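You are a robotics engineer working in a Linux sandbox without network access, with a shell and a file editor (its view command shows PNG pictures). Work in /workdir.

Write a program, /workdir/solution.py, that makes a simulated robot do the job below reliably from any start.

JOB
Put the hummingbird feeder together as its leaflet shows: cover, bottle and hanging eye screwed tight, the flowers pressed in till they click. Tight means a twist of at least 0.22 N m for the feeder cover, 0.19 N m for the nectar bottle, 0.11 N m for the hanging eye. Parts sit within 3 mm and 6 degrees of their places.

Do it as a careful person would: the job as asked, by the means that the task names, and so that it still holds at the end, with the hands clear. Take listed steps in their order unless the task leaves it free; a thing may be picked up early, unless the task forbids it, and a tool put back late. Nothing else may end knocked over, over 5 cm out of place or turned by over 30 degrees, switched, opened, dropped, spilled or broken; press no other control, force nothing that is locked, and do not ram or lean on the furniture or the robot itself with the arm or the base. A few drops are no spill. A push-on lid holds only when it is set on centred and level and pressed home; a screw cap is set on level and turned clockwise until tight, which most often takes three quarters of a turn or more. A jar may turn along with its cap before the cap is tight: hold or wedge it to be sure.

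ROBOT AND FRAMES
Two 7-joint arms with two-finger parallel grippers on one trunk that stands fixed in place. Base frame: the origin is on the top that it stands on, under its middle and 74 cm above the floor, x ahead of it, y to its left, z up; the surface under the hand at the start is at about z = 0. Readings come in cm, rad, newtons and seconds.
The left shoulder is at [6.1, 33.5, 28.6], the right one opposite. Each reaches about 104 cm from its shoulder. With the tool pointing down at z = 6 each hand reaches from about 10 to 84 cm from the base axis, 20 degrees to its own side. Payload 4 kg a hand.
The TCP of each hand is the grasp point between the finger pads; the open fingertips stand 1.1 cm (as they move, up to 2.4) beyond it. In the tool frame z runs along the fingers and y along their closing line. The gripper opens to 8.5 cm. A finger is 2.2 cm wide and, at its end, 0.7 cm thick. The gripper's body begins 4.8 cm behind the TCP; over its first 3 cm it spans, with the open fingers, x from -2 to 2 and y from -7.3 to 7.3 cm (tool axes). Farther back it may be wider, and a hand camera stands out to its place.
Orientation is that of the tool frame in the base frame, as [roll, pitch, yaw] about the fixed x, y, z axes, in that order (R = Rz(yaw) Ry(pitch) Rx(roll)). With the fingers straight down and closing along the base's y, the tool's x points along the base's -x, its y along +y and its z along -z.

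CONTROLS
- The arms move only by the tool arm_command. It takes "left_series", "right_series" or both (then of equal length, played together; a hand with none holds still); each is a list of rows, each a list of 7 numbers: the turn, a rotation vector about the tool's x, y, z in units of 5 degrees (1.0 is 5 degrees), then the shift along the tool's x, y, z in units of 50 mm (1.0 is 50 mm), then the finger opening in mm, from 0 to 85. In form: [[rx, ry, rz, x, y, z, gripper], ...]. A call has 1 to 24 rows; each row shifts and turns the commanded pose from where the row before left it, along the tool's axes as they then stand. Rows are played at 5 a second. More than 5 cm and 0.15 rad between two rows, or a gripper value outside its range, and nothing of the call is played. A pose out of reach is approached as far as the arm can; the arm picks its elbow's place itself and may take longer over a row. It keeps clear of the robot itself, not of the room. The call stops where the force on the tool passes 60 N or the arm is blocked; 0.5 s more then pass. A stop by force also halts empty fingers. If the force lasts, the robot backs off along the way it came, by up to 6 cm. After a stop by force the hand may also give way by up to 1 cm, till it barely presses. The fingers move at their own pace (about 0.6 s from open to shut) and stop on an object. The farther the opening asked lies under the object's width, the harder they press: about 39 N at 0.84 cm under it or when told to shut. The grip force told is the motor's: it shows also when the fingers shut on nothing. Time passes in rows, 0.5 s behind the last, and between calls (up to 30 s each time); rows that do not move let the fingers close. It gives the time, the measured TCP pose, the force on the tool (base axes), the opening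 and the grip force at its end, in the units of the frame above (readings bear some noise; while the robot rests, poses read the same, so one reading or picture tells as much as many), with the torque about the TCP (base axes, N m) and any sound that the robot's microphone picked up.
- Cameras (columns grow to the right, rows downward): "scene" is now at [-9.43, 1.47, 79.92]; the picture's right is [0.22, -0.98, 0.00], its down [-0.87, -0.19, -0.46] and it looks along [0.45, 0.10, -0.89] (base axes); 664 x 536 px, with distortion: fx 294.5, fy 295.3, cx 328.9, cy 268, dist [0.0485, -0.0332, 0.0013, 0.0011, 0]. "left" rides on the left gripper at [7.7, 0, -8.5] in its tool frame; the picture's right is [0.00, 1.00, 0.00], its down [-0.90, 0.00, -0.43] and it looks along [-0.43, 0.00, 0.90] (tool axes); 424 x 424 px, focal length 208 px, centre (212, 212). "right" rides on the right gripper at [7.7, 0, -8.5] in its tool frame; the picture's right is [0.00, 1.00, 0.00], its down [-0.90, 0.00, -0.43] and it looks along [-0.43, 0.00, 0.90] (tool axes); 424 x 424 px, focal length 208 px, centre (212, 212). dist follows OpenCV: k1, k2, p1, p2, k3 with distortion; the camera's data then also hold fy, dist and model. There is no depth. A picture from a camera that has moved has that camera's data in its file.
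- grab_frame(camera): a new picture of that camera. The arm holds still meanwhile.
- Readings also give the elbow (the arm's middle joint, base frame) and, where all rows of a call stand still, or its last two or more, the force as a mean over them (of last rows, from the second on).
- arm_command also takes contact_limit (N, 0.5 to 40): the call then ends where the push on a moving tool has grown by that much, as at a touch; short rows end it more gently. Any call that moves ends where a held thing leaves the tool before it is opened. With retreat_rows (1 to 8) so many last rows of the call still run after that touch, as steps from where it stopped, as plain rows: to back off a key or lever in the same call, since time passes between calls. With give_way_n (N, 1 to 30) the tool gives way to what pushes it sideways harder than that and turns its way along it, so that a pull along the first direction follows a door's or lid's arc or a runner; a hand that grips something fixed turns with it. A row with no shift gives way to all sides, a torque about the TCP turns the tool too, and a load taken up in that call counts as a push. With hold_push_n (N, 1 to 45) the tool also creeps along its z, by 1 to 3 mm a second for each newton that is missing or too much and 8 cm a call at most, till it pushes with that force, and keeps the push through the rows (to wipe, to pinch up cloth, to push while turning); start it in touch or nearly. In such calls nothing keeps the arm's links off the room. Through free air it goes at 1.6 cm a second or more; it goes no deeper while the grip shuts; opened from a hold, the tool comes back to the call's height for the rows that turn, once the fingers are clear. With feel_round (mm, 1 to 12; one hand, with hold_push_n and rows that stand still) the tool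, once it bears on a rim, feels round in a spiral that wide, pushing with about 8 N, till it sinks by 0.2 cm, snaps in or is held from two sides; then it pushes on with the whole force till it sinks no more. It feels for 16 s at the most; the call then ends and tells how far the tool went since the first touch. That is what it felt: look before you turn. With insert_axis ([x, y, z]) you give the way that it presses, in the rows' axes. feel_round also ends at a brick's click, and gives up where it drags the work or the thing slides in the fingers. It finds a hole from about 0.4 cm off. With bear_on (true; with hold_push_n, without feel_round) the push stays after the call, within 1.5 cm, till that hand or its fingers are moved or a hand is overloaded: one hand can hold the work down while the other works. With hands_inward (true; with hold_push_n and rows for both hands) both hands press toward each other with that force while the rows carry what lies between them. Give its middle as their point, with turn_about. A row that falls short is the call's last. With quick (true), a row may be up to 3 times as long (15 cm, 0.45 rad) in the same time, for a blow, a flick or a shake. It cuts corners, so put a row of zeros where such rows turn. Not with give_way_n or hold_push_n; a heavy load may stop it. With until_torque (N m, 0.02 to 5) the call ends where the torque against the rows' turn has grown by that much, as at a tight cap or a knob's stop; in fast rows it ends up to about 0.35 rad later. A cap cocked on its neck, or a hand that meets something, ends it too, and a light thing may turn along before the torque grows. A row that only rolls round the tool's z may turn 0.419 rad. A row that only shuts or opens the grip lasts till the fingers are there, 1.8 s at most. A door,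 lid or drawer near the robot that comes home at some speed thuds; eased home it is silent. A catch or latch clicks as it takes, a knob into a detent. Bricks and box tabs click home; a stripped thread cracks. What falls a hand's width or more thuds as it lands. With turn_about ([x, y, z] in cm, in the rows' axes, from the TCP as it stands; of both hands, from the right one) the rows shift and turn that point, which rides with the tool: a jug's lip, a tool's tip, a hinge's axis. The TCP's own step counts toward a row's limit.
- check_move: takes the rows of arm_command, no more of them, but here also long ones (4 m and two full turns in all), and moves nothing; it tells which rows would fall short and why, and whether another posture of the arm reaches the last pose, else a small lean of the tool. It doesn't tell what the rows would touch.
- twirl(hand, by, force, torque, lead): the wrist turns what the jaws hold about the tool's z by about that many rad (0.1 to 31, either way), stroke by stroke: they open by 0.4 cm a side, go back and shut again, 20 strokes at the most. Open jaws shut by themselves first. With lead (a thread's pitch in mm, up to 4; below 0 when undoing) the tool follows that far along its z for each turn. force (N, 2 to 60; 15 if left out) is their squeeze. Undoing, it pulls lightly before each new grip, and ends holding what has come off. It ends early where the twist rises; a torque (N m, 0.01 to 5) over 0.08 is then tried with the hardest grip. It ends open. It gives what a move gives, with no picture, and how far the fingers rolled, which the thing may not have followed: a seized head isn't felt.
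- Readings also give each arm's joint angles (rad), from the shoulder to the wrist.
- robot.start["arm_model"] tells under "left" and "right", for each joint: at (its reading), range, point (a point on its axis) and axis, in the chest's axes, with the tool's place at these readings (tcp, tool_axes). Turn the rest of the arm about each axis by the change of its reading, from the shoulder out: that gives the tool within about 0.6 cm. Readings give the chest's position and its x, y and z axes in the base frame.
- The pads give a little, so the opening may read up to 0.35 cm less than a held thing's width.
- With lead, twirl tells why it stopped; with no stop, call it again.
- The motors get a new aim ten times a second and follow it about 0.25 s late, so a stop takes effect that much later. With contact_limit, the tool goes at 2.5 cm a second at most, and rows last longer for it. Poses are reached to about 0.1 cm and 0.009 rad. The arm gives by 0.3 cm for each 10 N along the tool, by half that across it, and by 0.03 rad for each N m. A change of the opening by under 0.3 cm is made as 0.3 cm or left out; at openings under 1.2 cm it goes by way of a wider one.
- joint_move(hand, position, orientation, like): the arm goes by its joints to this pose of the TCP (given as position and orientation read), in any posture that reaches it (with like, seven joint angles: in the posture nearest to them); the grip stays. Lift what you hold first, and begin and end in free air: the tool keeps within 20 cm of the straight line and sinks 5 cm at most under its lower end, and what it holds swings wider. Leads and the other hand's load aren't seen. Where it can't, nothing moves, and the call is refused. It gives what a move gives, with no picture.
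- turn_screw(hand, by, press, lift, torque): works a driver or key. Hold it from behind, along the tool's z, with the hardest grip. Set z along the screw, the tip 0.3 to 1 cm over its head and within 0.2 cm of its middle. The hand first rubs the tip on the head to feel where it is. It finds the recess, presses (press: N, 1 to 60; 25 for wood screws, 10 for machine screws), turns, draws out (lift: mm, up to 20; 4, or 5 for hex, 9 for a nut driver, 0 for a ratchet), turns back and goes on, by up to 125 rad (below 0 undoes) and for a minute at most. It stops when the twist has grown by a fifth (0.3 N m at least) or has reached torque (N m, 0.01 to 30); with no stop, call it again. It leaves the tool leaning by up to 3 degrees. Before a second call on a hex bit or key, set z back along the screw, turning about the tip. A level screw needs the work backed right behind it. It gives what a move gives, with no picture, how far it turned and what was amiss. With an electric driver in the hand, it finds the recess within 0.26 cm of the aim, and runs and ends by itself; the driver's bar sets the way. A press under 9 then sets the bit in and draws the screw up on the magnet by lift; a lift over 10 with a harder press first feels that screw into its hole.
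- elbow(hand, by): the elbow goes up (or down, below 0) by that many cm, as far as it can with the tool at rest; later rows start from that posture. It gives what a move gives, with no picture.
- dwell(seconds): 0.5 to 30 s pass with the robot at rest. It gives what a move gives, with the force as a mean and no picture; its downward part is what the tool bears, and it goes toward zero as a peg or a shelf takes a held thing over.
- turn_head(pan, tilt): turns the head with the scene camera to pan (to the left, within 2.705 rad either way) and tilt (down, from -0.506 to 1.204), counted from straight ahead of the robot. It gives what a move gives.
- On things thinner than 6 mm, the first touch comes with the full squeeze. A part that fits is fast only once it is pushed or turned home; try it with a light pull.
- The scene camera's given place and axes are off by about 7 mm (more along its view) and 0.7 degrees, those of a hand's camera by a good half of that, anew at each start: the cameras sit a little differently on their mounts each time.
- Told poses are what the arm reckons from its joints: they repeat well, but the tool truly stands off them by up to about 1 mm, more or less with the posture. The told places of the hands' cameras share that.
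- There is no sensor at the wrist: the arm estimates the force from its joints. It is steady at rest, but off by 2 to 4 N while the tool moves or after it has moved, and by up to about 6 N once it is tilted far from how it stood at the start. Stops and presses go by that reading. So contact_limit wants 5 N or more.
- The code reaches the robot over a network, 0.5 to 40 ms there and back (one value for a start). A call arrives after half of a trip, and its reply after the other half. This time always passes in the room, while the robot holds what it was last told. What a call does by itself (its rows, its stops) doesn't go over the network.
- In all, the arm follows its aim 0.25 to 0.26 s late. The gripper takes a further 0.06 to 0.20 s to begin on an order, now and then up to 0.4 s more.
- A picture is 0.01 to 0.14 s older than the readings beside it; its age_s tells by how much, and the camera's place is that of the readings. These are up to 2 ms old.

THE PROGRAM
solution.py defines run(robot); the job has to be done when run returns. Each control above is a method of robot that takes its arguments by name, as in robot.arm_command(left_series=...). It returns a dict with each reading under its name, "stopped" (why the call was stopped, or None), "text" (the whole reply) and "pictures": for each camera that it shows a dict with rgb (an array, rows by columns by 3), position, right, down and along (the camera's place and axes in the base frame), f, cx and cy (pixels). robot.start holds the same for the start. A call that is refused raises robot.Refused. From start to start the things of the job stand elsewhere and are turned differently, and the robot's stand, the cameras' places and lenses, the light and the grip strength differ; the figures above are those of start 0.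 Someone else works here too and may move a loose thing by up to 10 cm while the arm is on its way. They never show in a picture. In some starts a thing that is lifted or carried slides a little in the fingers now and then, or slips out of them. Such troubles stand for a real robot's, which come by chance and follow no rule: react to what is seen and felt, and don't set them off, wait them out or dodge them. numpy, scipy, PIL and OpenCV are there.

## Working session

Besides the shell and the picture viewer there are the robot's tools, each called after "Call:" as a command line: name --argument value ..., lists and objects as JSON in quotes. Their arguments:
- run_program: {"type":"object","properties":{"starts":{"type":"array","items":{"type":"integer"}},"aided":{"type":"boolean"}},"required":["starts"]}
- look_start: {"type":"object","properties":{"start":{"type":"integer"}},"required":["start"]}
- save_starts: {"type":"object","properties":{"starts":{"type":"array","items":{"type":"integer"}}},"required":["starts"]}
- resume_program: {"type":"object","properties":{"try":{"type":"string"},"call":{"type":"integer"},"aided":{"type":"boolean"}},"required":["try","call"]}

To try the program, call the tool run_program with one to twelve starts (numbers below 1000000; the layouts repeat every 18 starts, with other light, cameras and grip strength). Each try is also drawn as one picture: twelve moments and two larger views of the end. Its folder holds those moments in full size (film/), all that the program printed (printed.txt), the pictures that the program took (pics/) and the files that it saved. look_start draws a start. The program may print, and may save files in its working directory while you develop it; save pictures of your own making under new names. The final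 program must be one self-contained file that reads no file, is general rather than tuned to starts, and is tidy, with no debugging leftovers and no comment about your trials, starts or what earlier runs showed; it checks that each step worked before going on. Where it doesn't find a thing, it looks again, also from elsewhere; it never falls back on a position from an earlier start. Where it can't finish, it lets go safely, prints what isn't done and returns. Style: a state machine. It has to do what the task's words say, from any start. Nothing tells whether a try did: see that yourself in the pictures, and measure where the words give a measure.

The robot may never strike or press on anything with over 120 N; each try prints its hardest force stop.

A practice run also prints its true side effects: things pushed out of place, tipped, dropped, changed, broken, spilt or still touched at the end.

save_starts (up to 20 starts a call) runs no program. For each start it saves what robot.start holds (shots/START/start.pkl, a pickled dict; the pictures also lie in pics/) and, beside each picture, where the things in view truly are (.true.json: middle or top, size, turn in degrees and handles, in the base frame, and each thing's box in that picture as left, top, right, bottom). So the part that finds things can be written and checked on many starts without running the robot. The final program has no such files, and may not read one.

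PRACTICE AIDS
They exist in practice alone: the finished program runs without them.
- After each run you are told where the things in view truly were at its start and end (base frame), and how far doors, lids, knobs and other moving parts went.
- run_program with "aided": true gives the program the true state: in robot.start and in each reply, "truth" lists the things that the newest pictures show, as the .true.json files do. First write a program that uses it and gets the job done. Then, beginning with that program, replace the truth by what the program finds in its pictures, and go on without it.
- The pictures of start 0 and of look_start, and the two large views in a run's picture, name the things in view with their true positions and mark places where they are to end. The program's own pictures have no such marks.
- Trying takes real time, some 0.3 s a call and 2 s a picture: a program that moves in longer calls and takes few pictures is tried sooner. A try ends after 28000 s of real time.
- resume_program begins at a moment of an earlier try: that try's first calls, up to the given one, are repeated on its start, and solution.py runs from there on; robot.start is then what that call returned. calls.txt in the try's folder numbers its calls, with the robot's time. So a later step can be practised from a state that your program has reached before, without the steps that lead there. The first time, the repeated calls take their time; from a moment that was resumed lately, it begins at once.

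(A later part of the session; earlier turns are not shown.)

Call:
run_program --starts '[18,31,32,34,41,47]' --aided true

```text
start 18: the program ran to its end; ended at 1088 s after 670 calls; force stops 0; side effects: none; picture: runs/030_start18/film.png
truly, at the start (base frame, cm): perch ring middle [42.5, 44.5, 1.4], turned -90.0 degrees; ant moat middle [47.3, -1.5, 2.0], turned 89.0 degrees; feeder cover middle [16.9, -7.0, 2.4], turned 166.0 degrees; feeding flower middle [22.2, 33.2, 2.1], turned -132.0 degrees; feeding flower middle [18.4, 26.5, 1.2], turned 133.0 degrees; feeding flower middle [17.0, 44.0, 1.2], turned -130.0 degrees; feeding flower middle [25.8, 7.5, 2.1], turned -103.0 degrees; feeding flower middle [22.7, 38.8, 2.1], turned 60.0 degrees; nectar bottle middle [47.4, -9.0, 9.3], turned -90.0 degrees; hanging eye middle [33.9, 2.9, 1.6], turned 44.0 degrees; orange t-shirt middle [41.9, 68.2, 3.8], its own corners (two of the hem, then the upper outer ends) [[40.4, 66.2, 0.5], [41.2, 71.3, 0.6], [38.4, 76.6, 0.5], [47.0, 63.6, 0.5]], the middle of its top edge [41.5, 70.8, 7.4], 18% lying open; dryer ball middle [24.7, 64.5, 3.2], turned -90.0 degrees; wash basket middle [36.9, 69.0, 2.8], turned -90.0 degrees; folded teal t-shirt middle [44.0, -26.3, 3.1], turned -89.0 degrees; teal board middle [35.9, 21.0, 1.3], turned -90.0 degrees; folded blue t-shirt middle [43.8, -26.0, 1.0], turned -91.0 degrees
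truly, at the end (base frame, cm): perch ring middle [30.8, 24.2, 2.0], turned -128.0 degrees; ant moat middle [30.9, 24.2, 19.1], turned 35.0 degrees; feeder cover middle [30.9, 24.2, 5.0], turned -80.0 degrees; feeding flower middle [26.7, 23.5, 4.7], turned -175.0 degrees; feeding flower middle [30.3, 20.0, 4.7], turned 120.0 degrees; feeding flower middle [28.9, 28.0, 4.7], turned -132.0 degrees; feeding flower middle [34.7, 22.3, 4.7], turned -136.0 degrees; feeding flower middle [33.9, 27.3, 4.7], turned 29.0 degrees; nectar bottle middle [30.9, 24.2, 13.1], turned 84.0 degrees; hanging eye middle [30.9, 24.2, 22.6], turned 154.0 degrees; dryer ball middle [24.7, 64.5, 3.2], turned -90.0 degrees; orange t-shirt middle [41.9, 68.2, 3.8], its own corners (two of the hem, then the upper outer ends) [[40.4, 66.2, 0.5], [41.2, 71.3, 0.6], [38.4, 76.6, 0.5], [47.0, 63.6, 0.5]], the middle of its top edge [41.5, 70.8, 7.4], 18% lying open; wash basket middle [36.9, 69.0, 2.8], turned -90.0 degrees
[417 604s] setback: the part slipped out of the fingers
[490 723s] setback: the part slipped out of the fingers
[670 1088s] the feeder is put together

start 31: the program ran to its end; ended at 891 s after 513 calls; force stops 0; side effects: none; picture: runs/030_start31/film.png
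truly, at the start (base frame, cm): perch ring middle [37.5, 29.5, 1.4], turned -90.0 degrees; ant moat middle [33.9, -17.2, 2.0], turned -90.0 degrees; feeder cover middle [21.6, -13.1, 2.6], turned 76.0 degrees; feeding flower middle [18.3, 21.3, 2.1], turned -2.0 degrees; feeding flower middle [18.0, 30.5, 2.1], turned -90.0 degrees; feeding flower middle [25.9, 24.7, 2.1], turned 136.0 degrees; feeding flower middle [22.8, 20.5, 2.1], turned 85.0 degrees; feeding flower middle [12.9, 12.8, 1.2], turned 134.0 degrees; nectar bottle middle [42.4, -24.0, 9.3], turned -90.0 degrees; hanging eye middle [35.1, -22.9, 1.6], turned 116.0 degrees; orange t-shirt middle [36.9, 53.2, 3.8], its own corners (two of the hem, then the upper outer ends) [[35.4, 51.2, 0.5], [36.2, 56.4, 0.6], [33.3, 61.6, 0.5], [42.0, 48.6, 0.5]], the middle of its top edge [36.5, 55.8, 7.4], 18% lying open; hummingbird feeder leaflet middle [58.3, 6.0, 13.3], turned -90.0 degrees; teal board middle [30.9, 6.0, 1.3], turned -90.0 degrees; wash basket middle [31.9, 54.0, 2.8], turned -90.0 degrees; nectar basin middle [26.4, 8.5, 2.6], turned -90.0 degrees; dryer ball middle [19.7, 49.5, 3.2], turned -90.0 degrees
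truly, at the end (base frame, cm): perch ring middle [26.6, 8.7, 2.0], turned -32.0 degrees; ant moat middle [26.6, 8.7, 19.1], turned -74.0 degrees; feeder cover middle [26.6, 8.7, 5.0], turned 80.0 degrees; feeding flower middle [23.6, 11.8, 4.7], turned -9.0 degrees; feeding flower middle [22.8, 6.8, 4.7], turned -41.0 degrees; feeding flower middle [27.2, 4.5, 4.7], turned 159.0 degrees; feeding flower middle [28.6, 12.5, 4.7], turned 75.0 degrees; feeding flower middle [30.8, 8.0, 4.7], turned 94.0 degrees; nectar bottle middle [26.6, 8.7, 13.1], turned 92.0 degrees; hanging eye middle [26.6, 8.7, 22.6], turned -63.0 degrees; orange t-shirt middle [36.9, 53.2, 3.8], its own corners (two of the hem, then the upper outer ends) [[35.4, 51.2, 0.5], [36.2, 56.4, 0.6], [33.3, 61.6, 0.5], [42.0, 48.6, 0.5]], the middle of its top edge [36.5, 55.8, 7.4], 18% lying open; wash basket middle [31.9, 54.0, 2.8], turned -90.0 degrees; folded teal t-shirt middle [39.0, -41.3, 3.1], turned -89.0 degrees; wooden tray middle [19.0, -38.0, 1.6], turned -90.0 degrees; folded blue t-shirt middle [38.8, -41.0, 1.0], turned -91.0 degrees
[513 891s] the feeder is put together

start 32: the program ran to its end; ended at 1279 s after 832 calls; force stops 0; side effects: none; picture: runs/030_start32/film.png
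truly, at the start (base frame, cm): perch ring middle [37.5, 29.5, 1.4], turned -90.0 degrees; ant moat middle [31.5, -21.0, 2.0], turned 0.0 degrees; feeder cover middle [16.0, -6.5, 2.6], turned -8.0 degrees; feeding flower middle [18.0, 20.1, 2.1], turned -85.0 degrees; feeding flower middle [15.7, 35.0, 2.1], turned -5.0 degrees; feeding flower middle [19.0, 27.0, 2.1], turned -142.0 degrees; feeding flower middle [12.8, 3.7, 1.2], turned 75.0 degrees; feeding flower middle [14.7, 24.7, 2.1], turned -7.0 degrees; nectar bottle middle [42.4, -24.0, 9.3], turned -90.0 degrees; hanging eye middle [28.1, -14.2, 1.6], turned 26.0 degrees; hummingbird feeder leaflet middle [58.3, 6.0, 13.3], turned -90.0 degrees; teal board middle [30.9, 6.0, 1.3], turned -90.0 degrees; orange t-shirt middle [36.9, 53.2, 3.8], its own corners (two of the hem, then the upper outer ends) [[35.4, 51.2, 0.5], [36.2, 56.3, 0.6], [33.4, 61.6, 0.5], [42.0, 48.6, 0.5]], the middle of its top edge [36.5, 55.8, 7.4], 18% lying open; nectar basin middle [26.4, 8.5, 2.6], turned -90.0 degrees; wash basket middle [31.9, 54.0, 2.8], turned -90.0 degrees; juice glass middle [85.0, -7.0, 20.5], turned 180.0 degrees
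truly, at the end (base frame, cm): perch ring middle [26.7, 8.8, 2.0], turned -41.0 degrees; ant moat middle [26.7, 8.7, 19.1], turned 4.0 degrees; feeder cover middle [26.7, 8.7, 5.0], turned -1.0 degrees; feeding flower middle [24.2, 12.2, 4.7], turned -1.0 degrees; feeding flower middle [26.6, 4.4, 4.7], turned -143.0 degrees; feeding flower middle [29.3, 12.2, 4.7], turned 86.0 degrees; feeding flower middle [22.6, 7.5, 4.7], turned -5.0 degrees; nectar bottle middle [26.7, 8.7, 13.1], turned 92.0 degrees; hanging eye middle [26.7, 8.7, 22.6], turned -63.0 degrees; dryer ball middle [19.7, 49.5, 3.2], turned -90.0 degrees; orange t-shirt middle [36.9, 53.2, 3.8], its own corners (two of the hem, then the upper outer ends) [[35.4, 51.2, 0.5], [36.2, 56.3, 0.6], [33.4, 61.6, 0.5], [42.0, 48.6, 0.5]], the middle of its top edge [36.5, 55.8, 7.4], 18% lying open; wash basket middle [31.9, 54.0, 2.8], turned -90.0 degrees; wooden tray middle [19.0, -38.0, 1.6], turned -90.0 degrees; folded teal t-shirt middle [39.0, -41.3, 3.1], turned -89.0 degrees; folded blue t-shirt middle [38.8, -41.0, 1.0], turned -91.0 degrees
[463 627s] setback: the nectar bottle does not go into its seat
[574 821s] setback: no arm gets to the part
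[832 1279s] the feeder is put together

start 34: the program ran to its end; ended at 705 s after 382 calls; force stops 0; side effects: none; picture: runs/030_start34/film.png
truly, at the start (base frame, cm): perch ring middle [37.5, 29.5, 1.4], turned -90.0 degrees; ant moat middle [33.9, -17.2, 2.0], turned -90.0 degrees; feeder cover middle [21.1, -9.5, 2.6], turned 56.0 degrees; feeding flower middle [17.6, 39.7, 2.1], turned 127.0 degrees; feeding flower middle [13.5, 33.0, 1.2], turned 32.0 degrees; feeding flower middle [16.5, 25.7, 2.1], turned 63.0 degrees; feeding flower middle [12.3, 11.3, 1.2], turned -57.0 degrees; feeding flower middle [15.2, 4.0, 2.1], turned -78.0 degrees; nectar bottle middle [42.4, -24.0, 9.3], turned -90.0 degrees; hanging eye middle [30.5, -24.2, 1.6], turned -15.0 degrees; hummingbird feeder leaflet middle [58.3, 6.0, 13.3], turned -90.0 degrees; teal board middle [30.9, 6.0, 1.3], turned -90.0 degrees; orange t-shirt middle [36.9, 53.2, 3.8], its own corners (two of the hem, then the upper outer ends) [[35.4, 51.2, 0.5], [36.2, 56.3, 0.6], [33.4, 61.6, 0.5], [42.0, 48.6, 0.5]], the middle of its top edge [36.5, 55.8, 7.4], 18% lying open; nectar basin middle [26.4, 8.5, 2.6], turned -90.0 degrees; wash basket middle [31.9, 54.0, 2.8], turned -90.0 degrees; dryer ball middle [19.7, 49.5, 3.2], turned -90.0 degrees
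truly, at the end (base frame, cm): perch ring middle [26.4, 8.4, 2.0], turned 174.0 degrees; ant moat middle [33.9, -17.2, 2.0], turned -90.0 degrees; feeder cover middle [26.4, 8.4, 5.0], turned 69.0 degrees; feeding flower middle [17.6, 39.7, 2.1], turned 127.0 degrees; feeding flower middle [22.3, 7.3, 4.7], turned 39.0 degrees; feeding flower middle [28.2, 25.7, 2.1], turned -109.0 degrees; feeding flower middle [30.4, 6.9, 4.7], turned -99.0 degrees; feeding flower middle [24.1, 12.0, 4.7], turned -114.0 degrees; nectar bottle middle [42.4, -24.0, 9.3], turned -90.0 degrees; hanging eye middle [30.5, -24.2, 1.6], turned -15.0 degrees; dryer ball middle [19.7, 49.5, 3.2], turned -90.0 degrees; orange t-shirt middle [36.9, 53.2, 3.8], its own corners (two of the hem, then the upper outer ends) [[35.4, 51.2, 0.5], [36.2, 56.3, 0.6], [33.4, 61.6, 0.5], [42.0, 48.6, 0.5]], the middle of its top edge [36.5, 55.8, 7.4], 18% lying open; wash basket middle [31.9, 54.0, 2.8], turned -90.0 degrees; wooden tray middle [19.0, -38.0, 1.6], turned -90.0 degrees; folded teal t-shirt middle [39.0, -41.3, 3.1], turned -89.0 degrees; folded blue t-shirt middle [38.8, -41.0, 1.0], turned -91.0 degrees
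[191 345s] setback: the right arm did not arrive: None
[224 411s] setback: the flower is not where it was
[269 510s] setback: the right arm did not arrive: None
[378 694s] setback: the right arm did not arrive
[382 705s] not done: press the flowers in, set the bottle in, screw the bottle tight, put the ant moat over the stud, set the hanging eye on, screw the hanging eye tight

start 41: the program ran to its end; ended at 1271 s after 680 calls; force stops 0; side effects: none; picture: runs/030_start41/film.png
truly, at the start (base frame, cm): perch ring middle [37.5, 29.5, 1.4], turned -90.0 degrees; ant moat middle [33.9, -17.2, 2.0], turned -90.0 degrees; feeder cover middle [22.0, -14.0, 2.6], turned 84.0 degrees; feeding flower middle [16.2, 33.9, 2.1], turned -35.0 degrees; feeding flower middle [15.3, 22.6, 2.1], turned -85.0 degrees; feeding flower middle [17.1, 12.3, 2.1], turned -30.0 degrees; feeding flower middle [26.2, -2.2, 2.1], turned -100.0 degrees; feeding flower middle [13.4, 28.9, 1.2], turned -24.0 degrees; nectar bottle middle [42.4, -24.0, 9.3], turned -90.0 degrees; hanging eye middle [48.7, -18.7, 1.1], turned -108.0 degrees; hummingbird feeder leaflet middle [58.3, 6.0, 13.3], turned -90.0 degrees; teal board middle [30.9, 6.0, 1.3], turned -90.0 degrees; nectar basin middle [26.4, 8.5, 2.6], turned -90.0 degrees; orange t-shirt middle [36.9, 53.2, 3.8], its own corners (two of the hem, then the upper outer ends) [[35.4, 51.2, 0.5], [36.2, 56.3, 0.6], [33.4, 61.6, 0.5], [42.0, 48.6, 0.5]], the middle of its top edge [36.5, 55.8, 7.4], 18% lying open; wash basket middle [31.9, 54.0, 2.8], turned -90.0 degrees; citrus press middle [85.0, 19.0, 27.5], turned 0.0 degrees
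truly, at the end (base frame, cm): perch ring middle [26.6, 8.5, 2.0], turned 174.0 degrees; ant moat middle [33.9, -17.2, 2.0], turned -90.0 degrees; feeder cover middle [26.6, 8.5, 5.0], turned 101.0 degrees; feeding flower middle [27.5, 13.3, 5.6], turned 59.0 degrees; feeding flower middle [22.7, 10.3, 4.7], turned -78.0 degrees; feeding flower middle [30.8, 9.4, 4.7], turned -31.0 degrees; feeding flower middle [23.6, 5.4, 4.7], turned 161.0 degrees; feeding flower middle [28.7, 4.8, 4.7], turned -34.0 degrees; nectar bottle middle [42.4, -24.0, 9.3], turned -90.0 degrees; hanging eye middle [48.7, -18.6, 1.1], turned -109.0 degrees; dryer ball middle [19.7, 49.5, 3.2], turned -90.0 degrees; orange t-shirt middle [36.9, 53.2, 3.8], its own corners (two of the hem, then the upper outer ends) [[35.4, 51.2, 0.5], [36.2, 56.3, 0.6], [33.4, 61.6, 0.5], [42.0, 48.6, 0.5]], the middle of its top edge [36.5, 55.8, 7.4], 18% lying open; wash basket middle [31.9, 54.0, 2.8], turned -90.0 degrees; folded teal t-shirt middle [39.0, -41.3, 3.1], turned -89.0 degrees; wooden tray middle [19.0, -38.0, 1.6], turned -90.0 degrees; folded blue t-shirt middle [38.8, -41.0, 1.0], turned -91.0 degrees
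truly, parts that move: press lever turns from -85 (shut) to 13 (open) degrees: -85 at the start, -85 to -85 on the way, -85 at the end
[336 552s] setback: the part slipped out of the fingers
[477 843s] setback: the flower does not come into a useful grip
[603 1076s] setback: the flower does not click in
[676 1256s] setback: the flower is not where it was
[680 1271s] not done: press the flowers in, set the bottle in, screw the bottle tight, put the ant moat over the stud, set the hanging eye on, screw the hanging eye tight

start 47: the program ran to its end; ended at 1554 s after 1036 calls; force stops 0; side effects: none; picture: runs/030_start47/film.png
truly, at the start (base frame, cm): perch ring middle [37.5, 29.5, 1.4], turned -90.0 degrees; ant moat middle [33.9, -17.2, 2.0], turned -90.0 degrees; feeder cover middle [22.5, -16.6, 2.6], turned -82.0 degrees; feeding flower middle [14.4, 9.1, 2.1], turned 167.0 degrees; feeding flower middle [15.7, 32.5, 2.1], turned 131.0 degrees; feeding flower middle [15.5, -4.9, 2.1], turned -60.0 degrees; feeding flower middle [12.2, 25.8, 1.2], turned -89.0 degrees; feeding flower middle [18.9, 39.3, 2.1], turned 133.0 degrees; nectar bottle middle [46.3, -18.8, 3.7], turned 74.0 degrees; hanging eye middle [48.8, -26.3, 0.9], turned -9.0 degrees; hummingbird feeder leaflet middle [58.3, 6.0, 13.3], turned -90.0 degrees; teal board middle [30.9, 6.0, 1.3], turned -90.0 degrees; nectar basin middle [26.4, 8.5, 2.6], turned -90.0 degrees; orange t-shirt middle [36.9, 53.2, 3.8], its own corners (two of the hem, then the upper outer ends) [[35.4, 51.2, 0.5], [36.2, 56.3, 0.6], [33.4, 61.6, 0.5], [42.0, 48.6, 0.5]], the middle of its top edge [36.5, 55.8, 7.4], 18% lying open; wash basket middle [31.9, 54.0, 2.8], turned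 -90.0 degrees; dryer ball middle [19.7, 49.5, 3.2], turned -90.0 degrees
truly, at the end (base frame, cm): perch ring middle [26.4, 8.4, 2.0], turned 171.0 degrees; ant moat middle [33.9, -17.2, 2.0], turned -90.0 degrees; feeder cover middle [26.4, 8.4, 5.0], turned -80.0 degrees; feeding flower middle [24.4, 12.1, 4.7], turned 173.0 degrees; feeding flower middle [30.3, 6.5, 4.7], turned 130.0 degrees; feeding flower middle [22.2, 7.6, 4.7], turned -68.0 degrees; feeding flower middle [23.1, -12.1, 2.1], turned -76.0 degrees; feeding flower middle [25.9, 4.1, 4.7], turned -48.0 degrees; nectar bottle middle [46.3, -18.8, 3.7], turned 74.0 degrees; hanging eye middle [48.8, -26.3, 0.9], turned -8.0 degrees; orange t-shirt middle [36.9, 53.2, 3.8], its own corners (two of the hem, then the upper outer ends) [[35.4, 51.2, 0.5], [36.2, 56.3, 0.6], [33.4, 61.6, 0.5], [42.0, 48.6, 0.5]], the middle of its top edge [36.5, 55.8, 7.4], 18% lying open; wash basket middle [31.9, 54.0, 2.8], turned -90.0 degrees; folded teal t-shirt middle [39.0, -41.3, 3.1], turned -89.0 degrees; wooden tray middle [19.0, -38.0, 1.6], turned -90.0 degrees; folded blue t-shirt middle [38.8, -41.0, 1.0], turned -91.0 degrees
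truly, parts that move: press lever turns from -85 (shut) to 13 (open) degrees: -85 at the start, -85 to -85 on the way, -85 at the end
[428 680s] setback: the flower does not come into a useful grip
[623 955s] setback: the flower does not come into a useful grip
[834 1260s] setback: the flower does not come into a useful grip
[1032 1542s] setback: the flower does not come into a useful grip
[1036 1554s] not done: press the flowers in, set the bottle in, screw the bottle tight, put the ant moat over the stud, set the hanging eye on, screw the hanging eye tight
```

```bash
cd /workdir && cat src/a_head.py src/b_motion.py
```

```text
"""Puts a hummingbird feeder together: ring, cover, five flowers, bottle, ant moat, hanging eye.

Lengths are in cm, angles in rad, forces in N; places are in the robot's base frame.
"""
from collections import Counter
from contextlib import contextmanager
from copy import copy
from dataclasses import dataclass, replace
from enum import Enum
from itertools import cycle, pairwise, product

import cv2
import numpy as np
from scipy.linalg import block_diag
from scipy.spatial.transform import Rotation

UP = np.array([0.0, 0.0, 1.0])
TURN = 2 * np.pi
TABLE_TOP = 0.0
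BOARD_TOP = 0.9
BOARD_HALF = np.array([17.0, 35.0])


class Setback(Exception):
    """A step did not work out; the state machine looks again and repeats it."""


class NoWay(Setback):
    """The arm finds no free way to a pose."""


class Refusal(Setback):
    """The robot has refused a call."""


# ---------------------------------------------------------------- geometry

def vec(*values):
    return np.array(values, float)


def unit(v):
    return v / np.linalg.norm(v, axis=-1, keepdims=True)


def rot(rotvec):
    return Rotation.from_rotvec(rotvec).as_matrix()


def rotvec(matrix):
    return Rotation.from_matrix(matrix).as_rotvec()


def heading(angle):
    return np.stack([np.cos(angle), np.sin(angle), np.zeros_like(angle)], -1)


def bearing(v):
    return np.arctan2(v[..., 1], v[..., 0])


def wrap(angle, period=TURN):
    return (angle + period / 2) % period - period / 2


def flat_distance(a, b):
    return np.linalg.norm(a[..., :2] - b[..., :2], axis=-1)


def tool_axes(azimuth, tilt=0.0):
    """Tool pointing down with its camera toward `azimuth`, then tilted so that the camera rises."""
    return rot(UP * azimuth) @ np.diag([1.0, -1.0, -1.0]) @ rot([0.0, tilt, 0.0])


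@dataclass
class Pose:
    p: np.ndarray
    R: np.ndarray

    def __matmul__(self, other):
        return Pose(self.p + self.R @ other.p, self.R @ other.R)

    def inverse(self):
        return Pose(-self.R.T @ self.p, self.R.T)

    def place(self, points):
        return np.asarray(points) @ self.R.T + self.p

    def moved(self, shift):
        return Pose(self.p + shift, self.R)

    def turned(self, turn, about=None):
        about = self.p if about is None else about
        return Pose(about + rot(turn) @ (self.p - about), rot(turn) @ self.R)

    @property
    def axis(self):
        return self.R[:, 2]

    @property
    def lean(self):
        return np.arccos(np.clip(self.R[2, 2], -1, 1))


def line(start, goal, step=4.0, turn_step=0.13):
    """Poses that lead straight from `start` (left out) to `goal`."""
    turn = rotvec(goal.R @ start.R.T)
    count = int(np.ceil(max(np.linalg.norm(goal.p - start.p) / step, np.linalg.norm(turn) / turn_step, 1)))
    return [Pose(start.p + (goal.p - start.p) * s, rot(turn * s) @ start.R)
            for s in np.arange(1, count + 1) / count]


# ---------------------------------------------------------------- the robot's body and the room

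NO_LOAD = np.empty((0, 4))
BASE_BERTH = 11.4
RISES = 0, 3, 7, 12, 18, 26


def finger_tip(gap):
    """How far the fingertips stand beyond the TCP at this opening."""
    return np.sqrt(5.715 ** 2 - (gap / 2 - 0.55) ** 2) - 3.255


def finger_spheres(gap):
    """Rows of x, y, z, radius in the tool frame that fill the two pads."""
    tip, y = finger_tip(gap), gap / 2
    one = [(x, y + dy, tip, 0.0) for x in (-1.1, 0.0, 1.1) for dy in (0.0, 0.7)]
    one += [(x, y + 0.62, tip - back, 0.62) for x in (-0.5, 0.5) for back in (1.0, 2.0, 3.2)]
    return np.vstack([one, np.array(one) * [1, -1, 1, 1]])


def hand_spheres(gap):
    """The same for the knuckles, the gripper's body, the cameras and the wrist."""
    side = [(0, gap / 2 + 1.9, finger_tip(gap) - 4.8, 1.3), (0, gap / 4 + 3.3, -6.5, 1.5),
            (0, 2, -6.8, 2), (0, 1.5, -9, 2.5), (-5.2, 1.5, -9.3, 0.9), (-5.2, 1.5, -11, 0.9),
            (8.9, 0.6, -9.3, 0.9), (7, 0.6, -9.2, 0.9), (8.9, 0.6, -11, 0.9), (6.5, 3.3, -15.3, 1.7)]
    middle = [(0, 0, -12, 3.8), (5, 0, -13, 2.5), (0, 0, -17, 4.2), (0, 0, -22, 4.4), (0, 0, -27, 4.8)]
    return np.vstack([side, np.array(side) * [1, -1, 1, 1], middle])


class Chain:
    """Kinematics of one arm; every method takes a batch of postures or poses."""

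    def __init__(self, model, origin, axes):
        chest = np.array(axes, float).T
        self.home = np.array(model['at'])
        self.low, self.high = np.array(model['range']).T
        self.points = np.array(model['point']) @ chest.T + origin
        self.axes = unit(np.array(model['axis']) @ chest.T)
        self.skew = np.array([np.cross(np.eye(3), axis) for axis in self.axes])
        self.tool = Pose(chest @ model['tcp'] + origin, chest @ np.array(model['tool_axes']).T)

    def forward(self, q):
        """TCP places, tool axes, and a point on and the direction of every joint's axis."""
        q = np.atleast_2d(q)
        R, shift = np.tile(np.eye(3), (len(q), 1, 1)), np.zeros((len(q), 3))
        points, axes = np.empty((2, len(q), 7, 3))
        for j, skew in enumerate(self.skew):
            points[:, j], axes[:, j] = R @ self.points[j] + shift, R @ self.axes[j]
            angle = (q[:, j] - self.home[j])[:, None, None]
            R = R @ (np.eye(3) + np.sin(angle) * skew + (1 - np.cos(angle)) * (skew @ skew))
            shift = points[:, j] - R @ self.points[j]
        return R @ self.tool.p + shift, R @ self.tool.R, points, axes

    def step(self, q, p, R, drift=0.0, damping=1e-5):
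        """Least change of the joints toward the poses (as the arm itself does it), and the miss before it."""
        tcp, tool, points, axes = self.forward(q)
        miss = np.hstack([(p - tcp) / 100, rotvec(R @ tool.transpose(0, 2, 1))])
        Jt = np.concatenate([np.cross(axes, tcp[:, None] - points) / 100, axes], 2)
        J = Jt.transpose(0, 2, 1)
        drift = np.broadcast_to(drift, q.shape)[..., None]
        change = (Jt @ np.linalg.solve(J @ Jt + damping * np.eye(6), miss[..., None] - J @ drift) + drift)[..., 0]
        return change / np.maximum(1, np.abs(change).max(1, keepdims=True) / 0.4), np.linalg.norm(miss, axis=1)

    def solve(self, p, R):
        """Postures with the elbow high and the joints off their ends; NaN where a pose is out of reach."""
        q = np.tile(vec(0, 0.6, 0, 1.7, 0, 0.9, 0), (len(p), 1))
        q[:, 0] = bearing(p - 31 * R[:, :, 2] - self.points[0]) * np.sign(self.axes[0, 2])
        for k in range(50):
            drift = np.maximum(self.low + 0.5 - q, 0) - np.maximum(q - self.high + 0.5, 0)
            drift[:, 2] -= 0.3 * q[:, 2]
            change, miss = self.step(q, p, R, drift * (k < 42), 1e-3)
            q = wrap(q + change)
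            q[:, 1::2] = np.clip(q[:, 1::2], self.low[1::2], self.high[1::2])
        return np.where(miss[:, None] < 2e-3, q, np.nan)

    def follow(self, q, path):
        """The postures that the arm takes when it runs through `path` from the posture q."""
        q, postures = np.atleast_2d(q), np.full((len(path), 7), np.nan)
        for k, pose in enumerate(path):
            for _ in range(3):
                change, miss = self.step(q, pose.p[None], pose.R[None])
                q = q + change
            if not miss[0] < 2e-3 or (q < self.low - 0.02).any() or (q > self.high + 0.02).any():
                break
            postures[k] = q[0]
        return postures

    def slack(self, q):
        """Least way that a joint has left to its end, or to a stretched elbow or wrist."""
        ends = np.minimum(q - self.low, self.high - q).min(-1)
        return np.nan_to_num(np.minimum(ends, np.abs(q[..., [3, 5]]).min(-1) - 0.25), nan=-1.0)

    def link_spheres(self, q):
        """Spheres along the upper arm and the forearm, in the base frame."""
        _, _, points, _ = self.forward(q)
        shoulder, elbow, wrist = points[:, 1:2], points[:, 3:4], points[:, 5:6]
        share = np.linspace(0.25, 1, 5)[None, :, None]
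        centres = np.hstack([shoulder + (elbow - shoulder) * share, elbow + (wrist - elbow) * share])
        return np.concatenate([centres, np.full(centres.shape[:2] + (1,), 5.3)], 2)


def spheres_at(spheres, p, R):
    """Tool-frame spheres carried to a batch of poses."""
    centres = spheres[:, :3] @ R.transpose(0, 2, 1) + p[:, None]
    return np.concatenate([centres, np.broadcast_to(spheres[:, 3:], centres.shape[:2] + (1,))], 2)


def block(centre, top, half=(0.0, 0.0), radius=0.0):
    """An obstacle that stands on the table: a box with rounded corners, or a cylinder."""
    return (centre[0], centre[1], half[0], half[1], radius, top)


def clearance(spheres, blocks):
    """Least gap between each set of spheres and the blocks or the table."""
    blocks = np.array(blocks)
    centre, radius = spheres[..., None, :3], spheres[..., None, 3]
    beside = np.linalg.norm(np.maximum(np.abs(centre[..., :2] - blocks[:, :2]) - blocks[:, 2:4], 0), axis=-1)
    beside, above = beside - blocks[:, 4], centre[..., 2] - blocks[:, 5]
    inside = np.where((beside <= 0) & (above < 0), above, 0)
    gap = np.hypot(np.maximum(beside, 0), np.maximum(above, 0)) + inside - radius
    return np.minimum(gap.min(-1), spheres[..., 2] - spheres[..., 3] - TABLE_TOP).min(-1)


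def is_direct(places):
    """Whether a way keeps as near to the straight line and as high as a move by the joints has to."""
    straight = np.linspace(places[0], places[-1], len(places))
    astray = np.linalg.norm(places[:, None] - straight, axis=-1).min(1)
    return astray.max() < 17 and places[:, 2].min() > straight[:, 2].min() - 4


class Link:
    """The connection to the robot; keeps the newest readings and counts the clicks that are heard."""

    def __init__(self, robot):
        self.robot, self.last, self.clicks = robot, robot.start, 0

    def call(self, control, **arguments):
        try:
            reply = getattr(self.robot, control)(**arguments)
        except self.robot.Refused as refusal:
            raise Refusal(f'{control} was refused: {refusal}')
        if 'left_position' in reply:
            self.last = reply
        self.clicks += any(row.startswith('heard') and 'snap' in row for row in reply['text'].splitlines())
        return reply


class Arm:
    """One arm with its gripper and camera. All moves start from the measured pose."""

    def __init__(self, link, side, obstacles):
        start, outward = link.last, 1 if side == 'left' else -1
        self.link, self.side, self.obstacles = link, side, obstacles
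        self.chain = Chain(start['arm_model'][side], start['chest position'], start['chest axes'])
        self.parking = Pose(vec(23, 58 * outward, 32), tool_axes(np.pi + 0.3 * outward))
        self.parked_posture = self.chain.solve(self.parking.p[None], self.parking.R[None])[0]
        self.camera = Camera()
        self.other = None
        self.opening = 8.5
        self.load = NO_LOAD

    def reading(self, name):
        return np.array(self.link.last[f'{self.side}_{name}'], float)

    @property
    def pose(self):
        return Pose(self.reading('position'), Rotation.from_euler('xyz', self.reading('orientation')).as_matrix())

    @property
    def joints(self):
        return self.reading('joint angles')

    @property
    def gap(self):
        return float(self.reading('finger_gap'))

    @property
    def is_parked(self):
        return np.linalg.norm(self.pose.p - self.parking.p) < 3

    def look(self):
        picture = self.link.call('grab_frame', camera=self.side)['pictures'][self.side]
        return View(picture, self.camera, self.pose, self.gap)

    # ---- moves

    def rows(self, path):
        steps = [before.inverse() @ pose for before, pose in zip([self.pose, *path], path)]
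        return np.round([[*np.degrees(rotvec(step.R)) / 5, *step.p / 5, self.opening * 10] for step in steps], 5).tolist()

    def can_play(self, path):
        """Asks the robot whether it would get through the poses."""
        reply = self.link.call('check_move', **{self.side + '_series': self.rows(path)})
        return f'{self.side} hand would fall short' not in reply

    def play(self, path, **options):
        """Runs through the poses; returns the reply to the last call."""
        rows = self.rows(path)
        for first in range(0, len(rows), 24):
            reply = self.link.call('arm_command', **{self.side + '_series': rows[first:first + 24]}, **options)
            if reply['stopped']:
                break
        if len(self.load) and self.gap < 0.2:
            raise Setback('the part slipped out of the fingers')
        return reply

    def run(self, path):
        """A move through free air, which has to arrive."""
        reply = self.play(path)
        if not reply['stopped'] and 0.6 < np.linalg.norm(self.pose.p - path[-1].p) < 3:
            reply = self.play(line(self.pose, path[-1]))
        if reply['stopped'] or np.linalg.norm(self.pose.p - path[-1].p) > 1.2:
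            raise Setback(f'the {self.side} arm did not arrive: {reply["stopped"]}')

    def go(self, goal, step=2.5):
        self.run(line(self.pose, goal, step))

    def shift(self, by, step=2.5):
        self.go(self.pose.moved(by), step)

    def settle(self, goal, tolerance=0.04):
        """Goes to a near goal and works off what friction in the joints leaves of the way."""
        for gain in (1, 1, 0.7, 0.5, 0.5, 0.5):
            here = self.pose
            miss = np.r_[goal.p - here.p, rotvec(goal.R @ here.R.T)]
            if np.linalg.norm(miss * [1, 1, 0.5, 4, 4, 4]) < tolerance:
                break
            self.go(nudged(here, gain * miss), 1.5)
        if np.linalg.norm(goal.p - self.pose.p) > 0.4:
            raise Setback(f'the {self.side} arm is held up')

    def touch(self, goal, force=6.0, step=0.25):
        """Moves slowly toward the goal until the tool meets something; tells whether it did."""
        return bool(self.play(line(self.pose, goal, step), contact_limit=force)['stopped'])

    def hold_still(self, rows, **options):
        return self.play([self.pose] * rows, **options)

    def ease_off(self):
        """Takes back what the arm has given under a downward push."""
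        force = max(self.reading('ft_force')[2] - 1, 0)
        self.play([self.pose.moved(UP * force * (0.015 + 0.013 * self.pose.axis[2] ** 2))])

    def push(self, force, **options):
        """Pushes straight down with this force, then lets up."""
        self.hold_still(10, hold_push_n=force, insert_axis=np.round(-self.pose.R[2], 4).tolist(), **options)
        self.ease_off()

    def set_opening(self, opening):
        self.opening = opening
        self.hold_still(1)

    def roll_path(self, angle):
        here, count = self.pose, int(np.ceil(abs(angle) / 0.3))
        return [here.turned(here.axis * angle * k / count) for k in range(1, count + 1)]

    def roll_room(self, angle, blocks):
        """How much of a roll round the tool's axis the joints and the things about allow."""
        path = self.roll_path(angle)
        postures = self.chain.follow(self.joints, path)
        free = self.chain.slack(postures) > min(0.15, self.chain.slack(self.joints))
        free &= self.free_space(postures, blocks) > min(0, self.free_space(self.joints, blocks)[0] - 0.15)
        return angle * np.cumprod(free).mean()

    # ---- planning

    def free_space(self, q, blocks, gap=None, load=None, other_q=None):
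        """Per posture, the least clearance; the bulky parts of the arm are given a wider berth."""
        gap = max(self.gap, self.opening) if gap is None else gap
        load = self.load if load is None else load
        other_q = self.other.joints if other_q is None else other_q
        q = np.nan_to_num(np.atleast_2d(q))
        p, R, _, _ = self.chain.forward(q)
        fingers = spheres_at(np.vstack([finger_spheres(gap), load]), p, R)
        hand, links = spheres_at(hand_spheres(gap), p, R), self.chain.link_spheres(q)
        other_p, other_R, _, _ = self.other.chain.forward(other_q)
        other = np.hstack([spheres_at(hand_spheres(8.5), other_p, other_R), self.other.chain.link_spheres(other_q)])[0]
        body = np.hstack([hand, links])
        apart = np.linalg.norm(body[:, :, None, :3] - other[:, :3], axis=-1) - body[:, :, None, 3] - other[:, 3]
        trunk = [block(self.other.chain.points[0], 34, radius=5.5), block((0, 0), 80, radius=4)]
        own_base = block(self.chain.points[0], 34, radius=5.4)
        berth = np.min([flat_distance(p - 6 * R[:, :, 2], arm.chain.points[0]) for arm in (self, self.other)], 0)
        return np.min([clearance(fingers, blocks + trunk + [own_base]),
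                       clearance(hand, blocks + trunk + [own_base]) - 0.4,
                       clearance(links, blocks + trunk) - 2, apart.min((1, 2)) - 2, berth - BASE_BERTH], 0)

    def rate(self, poses, blocks, gap, load=NO_LOAD, margin=0.1):
        """For each pose a cost that is infinite where it can't be taken with this margin, the other arm parked."""
        p, R = np.array([pose.p for pose in poses]), np.array([pose.R for pose in poses])
        cost = np.full(len(poses), np.inf)
        free = clearance(spheres_at(np.vstack([finger_spheres(gap), hand_spheres(gap)]), p, R), blocks) > margin
        if free.any():
            q = self.chain.solve(p[free], R[free])
            slack, room = self.chain.slack(q), self.free_space(q, blocks, gap, load, self.other.parked_posture)
            effort = 2 * np.maximum(0.45 - slack, 0) + 0.3 * np.abs(q[:, 2]) + 2 * np.maximum(0.5 - room, 0)
            cost[free] = np.where((slack > 0.1 + margin / 3) & (room > margin), effort, np.inf)
        return cost

    def passable(self, postures):
        """Whether a way keeps off the joints' ends and off things, except as near as its ends lie."""
        if self.chain.slack(postures).min() < min(0.04, self.chain.slack(postures[0]) - 0.01):
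            return False
        room, (p, R, _, _) = self.free_space(postures, self.obstacles()), self.chain.forward(postures)
        ends = [room[k] + 0.2 * np.linalg.norm(p - p[k], axis=1) for k in (0, -1)]
        return bool((room >= np.minimum(1.5, np.minimum(*ends) - 0.2)).all())

    def swing(self, start, goal, twist):
        """Poses on an arc round the shoulder, along which the tool twists by about `twist` round the vertical."""
        quaternion = Rotation.from_matrix(goal.R @ start.R.T).as_quat()
        twist += wrap(2 * np.arctan2(quaternion[2], quaternion[3]) - twist)
        rest = rotvec(rot(-UP * twist) @ goal.R @ start.R.T)
        base = self.chain.points[0] * [1, 1, 0]
        a, b = start.p - base, goal.p - base
        sweep, radii = wrap(bearing(b) - bearing(a)), (np.hypot(*a[:2]), np.hypot(*b[:2]))
        length = np.linalg.norm([sweep * max(radii), radii[1] - radii[0], b[2] - a[2]])
        count = int(np.ceil(max(length / 3.5, np.hypot(twist, np.linalg.norm(rest) * 1.2) / 0.135, 1)))
        return [Pose(base + heading(bearing(a) + sweep * s) * np.interp(s, (0, 1), radii) + UP * (a + (b - a) * s),
                     rot(UP * twist * s) @ rot(rest * s) @ start.R) for s in np.arange(1, count + 1) / count]

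    def exits(self, pose, q, level):
        """Free ways from the pose up to a level: straight, or first back along the tool, or away from the shoulder
        or toward it. Gives the poses and the postures of each, beginning with the given ones."""
        outward = heading(bearing(pose.p - self.chain.points[0]))
        aside = [16 * outward + 4 * UP] if flat_distance(pose.p, self.chain.points[0]) < 60 else [3 * UP - 8 * outward]
        for first in [0 * UP, 9 * outward + 2 * UP, -6 * pose.axis] + aside:
            path = [pose] + (line(pose, pose.moved(first), 3.0) if first.any() else [])
            if level > path[-1].p[2]:
                path += line(path[-1], path[-1].moved(UP * (level - path[-1].p[2])), 3.0)
            postures = np.vstack([q, self.chain.follow(q, path[1:])])
            if self.passable(postures):
                yield path, postures

    def travel(self, goal, then=(), rises=(-np.inf, *RISES)):
        """Goes to the goal over a low free way, and arrives in a posture from which it can go on through `then`."""
        posture = self.chain.solve(goal.p[None], goal.R[None])[0]
        if np.isnan(posture).any():
            raise NoWay(f'the {self.side} arm does not reach there')
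        start, onward, by_joints = self.pose, [pose for pair in zip([goal, *then], then) for pose in line(*pair)], []
        for level in max(start.p[2], goal.p[2]) + np.array(rises):
            for (up, rising), (down, sinking) in product(self.exits(start, self.joints, level),
                                                         self.exits(goal, posture, level)):
                between = np.linspace(rising[-1], sinking[-1], 30)
                _, tools, _, _ = self.chain.forward(between)
                twist = rotvec(tools[1:] @ tools[:-1].transpose(0, 2, 1))[:, 2].sum()
                path = self.swing(up[-1], down[-1], twist) + down[-2::-1]
                postures = np.vstack([rising, self.chain.follow(rising[-1], path)])
                if self.passable(postures) and self.can_go_on(postures[-1], posture, onward):
                    return self.run(up[1:] + path)
                by_joints.append((up, down, between, np.vstack([rising, between, sinking[::-1]])))
        for up, down, between, postures in by_joints:
            if self.passable(postures):
                self.run(up)
                if self.move_joints(between):
                    return self.run(down[::-1])
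                return self.travel(goal, then, rises[3:])
        raise NoWay(f'no free way for the {self.side} arm')

    def move_joints(self, postures):
        """Goes through the postures by the joints, in legs that are about straight; tells whether the robot did."""
        places, tools, _, _ = self.chain.forward(postures)
        if len(postures) > 4 and not is_direct(places):
            half = len(postures) // 2
            return self.move_joints(postures[:half + 1]) and self.move_joints(postures[half:])
        try:
            self.link.call('joint_move', hand=self.side, position=places[-1].tolist(), like=postures[-1].tolist(),
                           orientation=Rotation.from_matrix(tools[-1]).as_euler('xyz').tolist())
        except Refusal:
            return False
        if np.linalg.norm(self.pose.p - places[-1]) > 1.2:
            raise Setback(f'the {self.side} arm did not arrive')
        return True

    def can_go_on(self, q, best, onward):
        """Whether the posture q serves about as well as the best one for the poses that follow."""
        postures = np.vstack([q, self.chain.follow(q, onward)])
        return (np.abs(q - best).max() < 0.9 and self.chain.slack(q) > min(0.25, self.chain.slack(best) - 0.05)
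                and self.chain.slack(postures).min() > 0.06
                and clearance(self.chain.link_spheres(postures), self.obstacles()).min() > 1)

    def park(self):
        if not self.is_parked:
            self.travel(self.parking)
```

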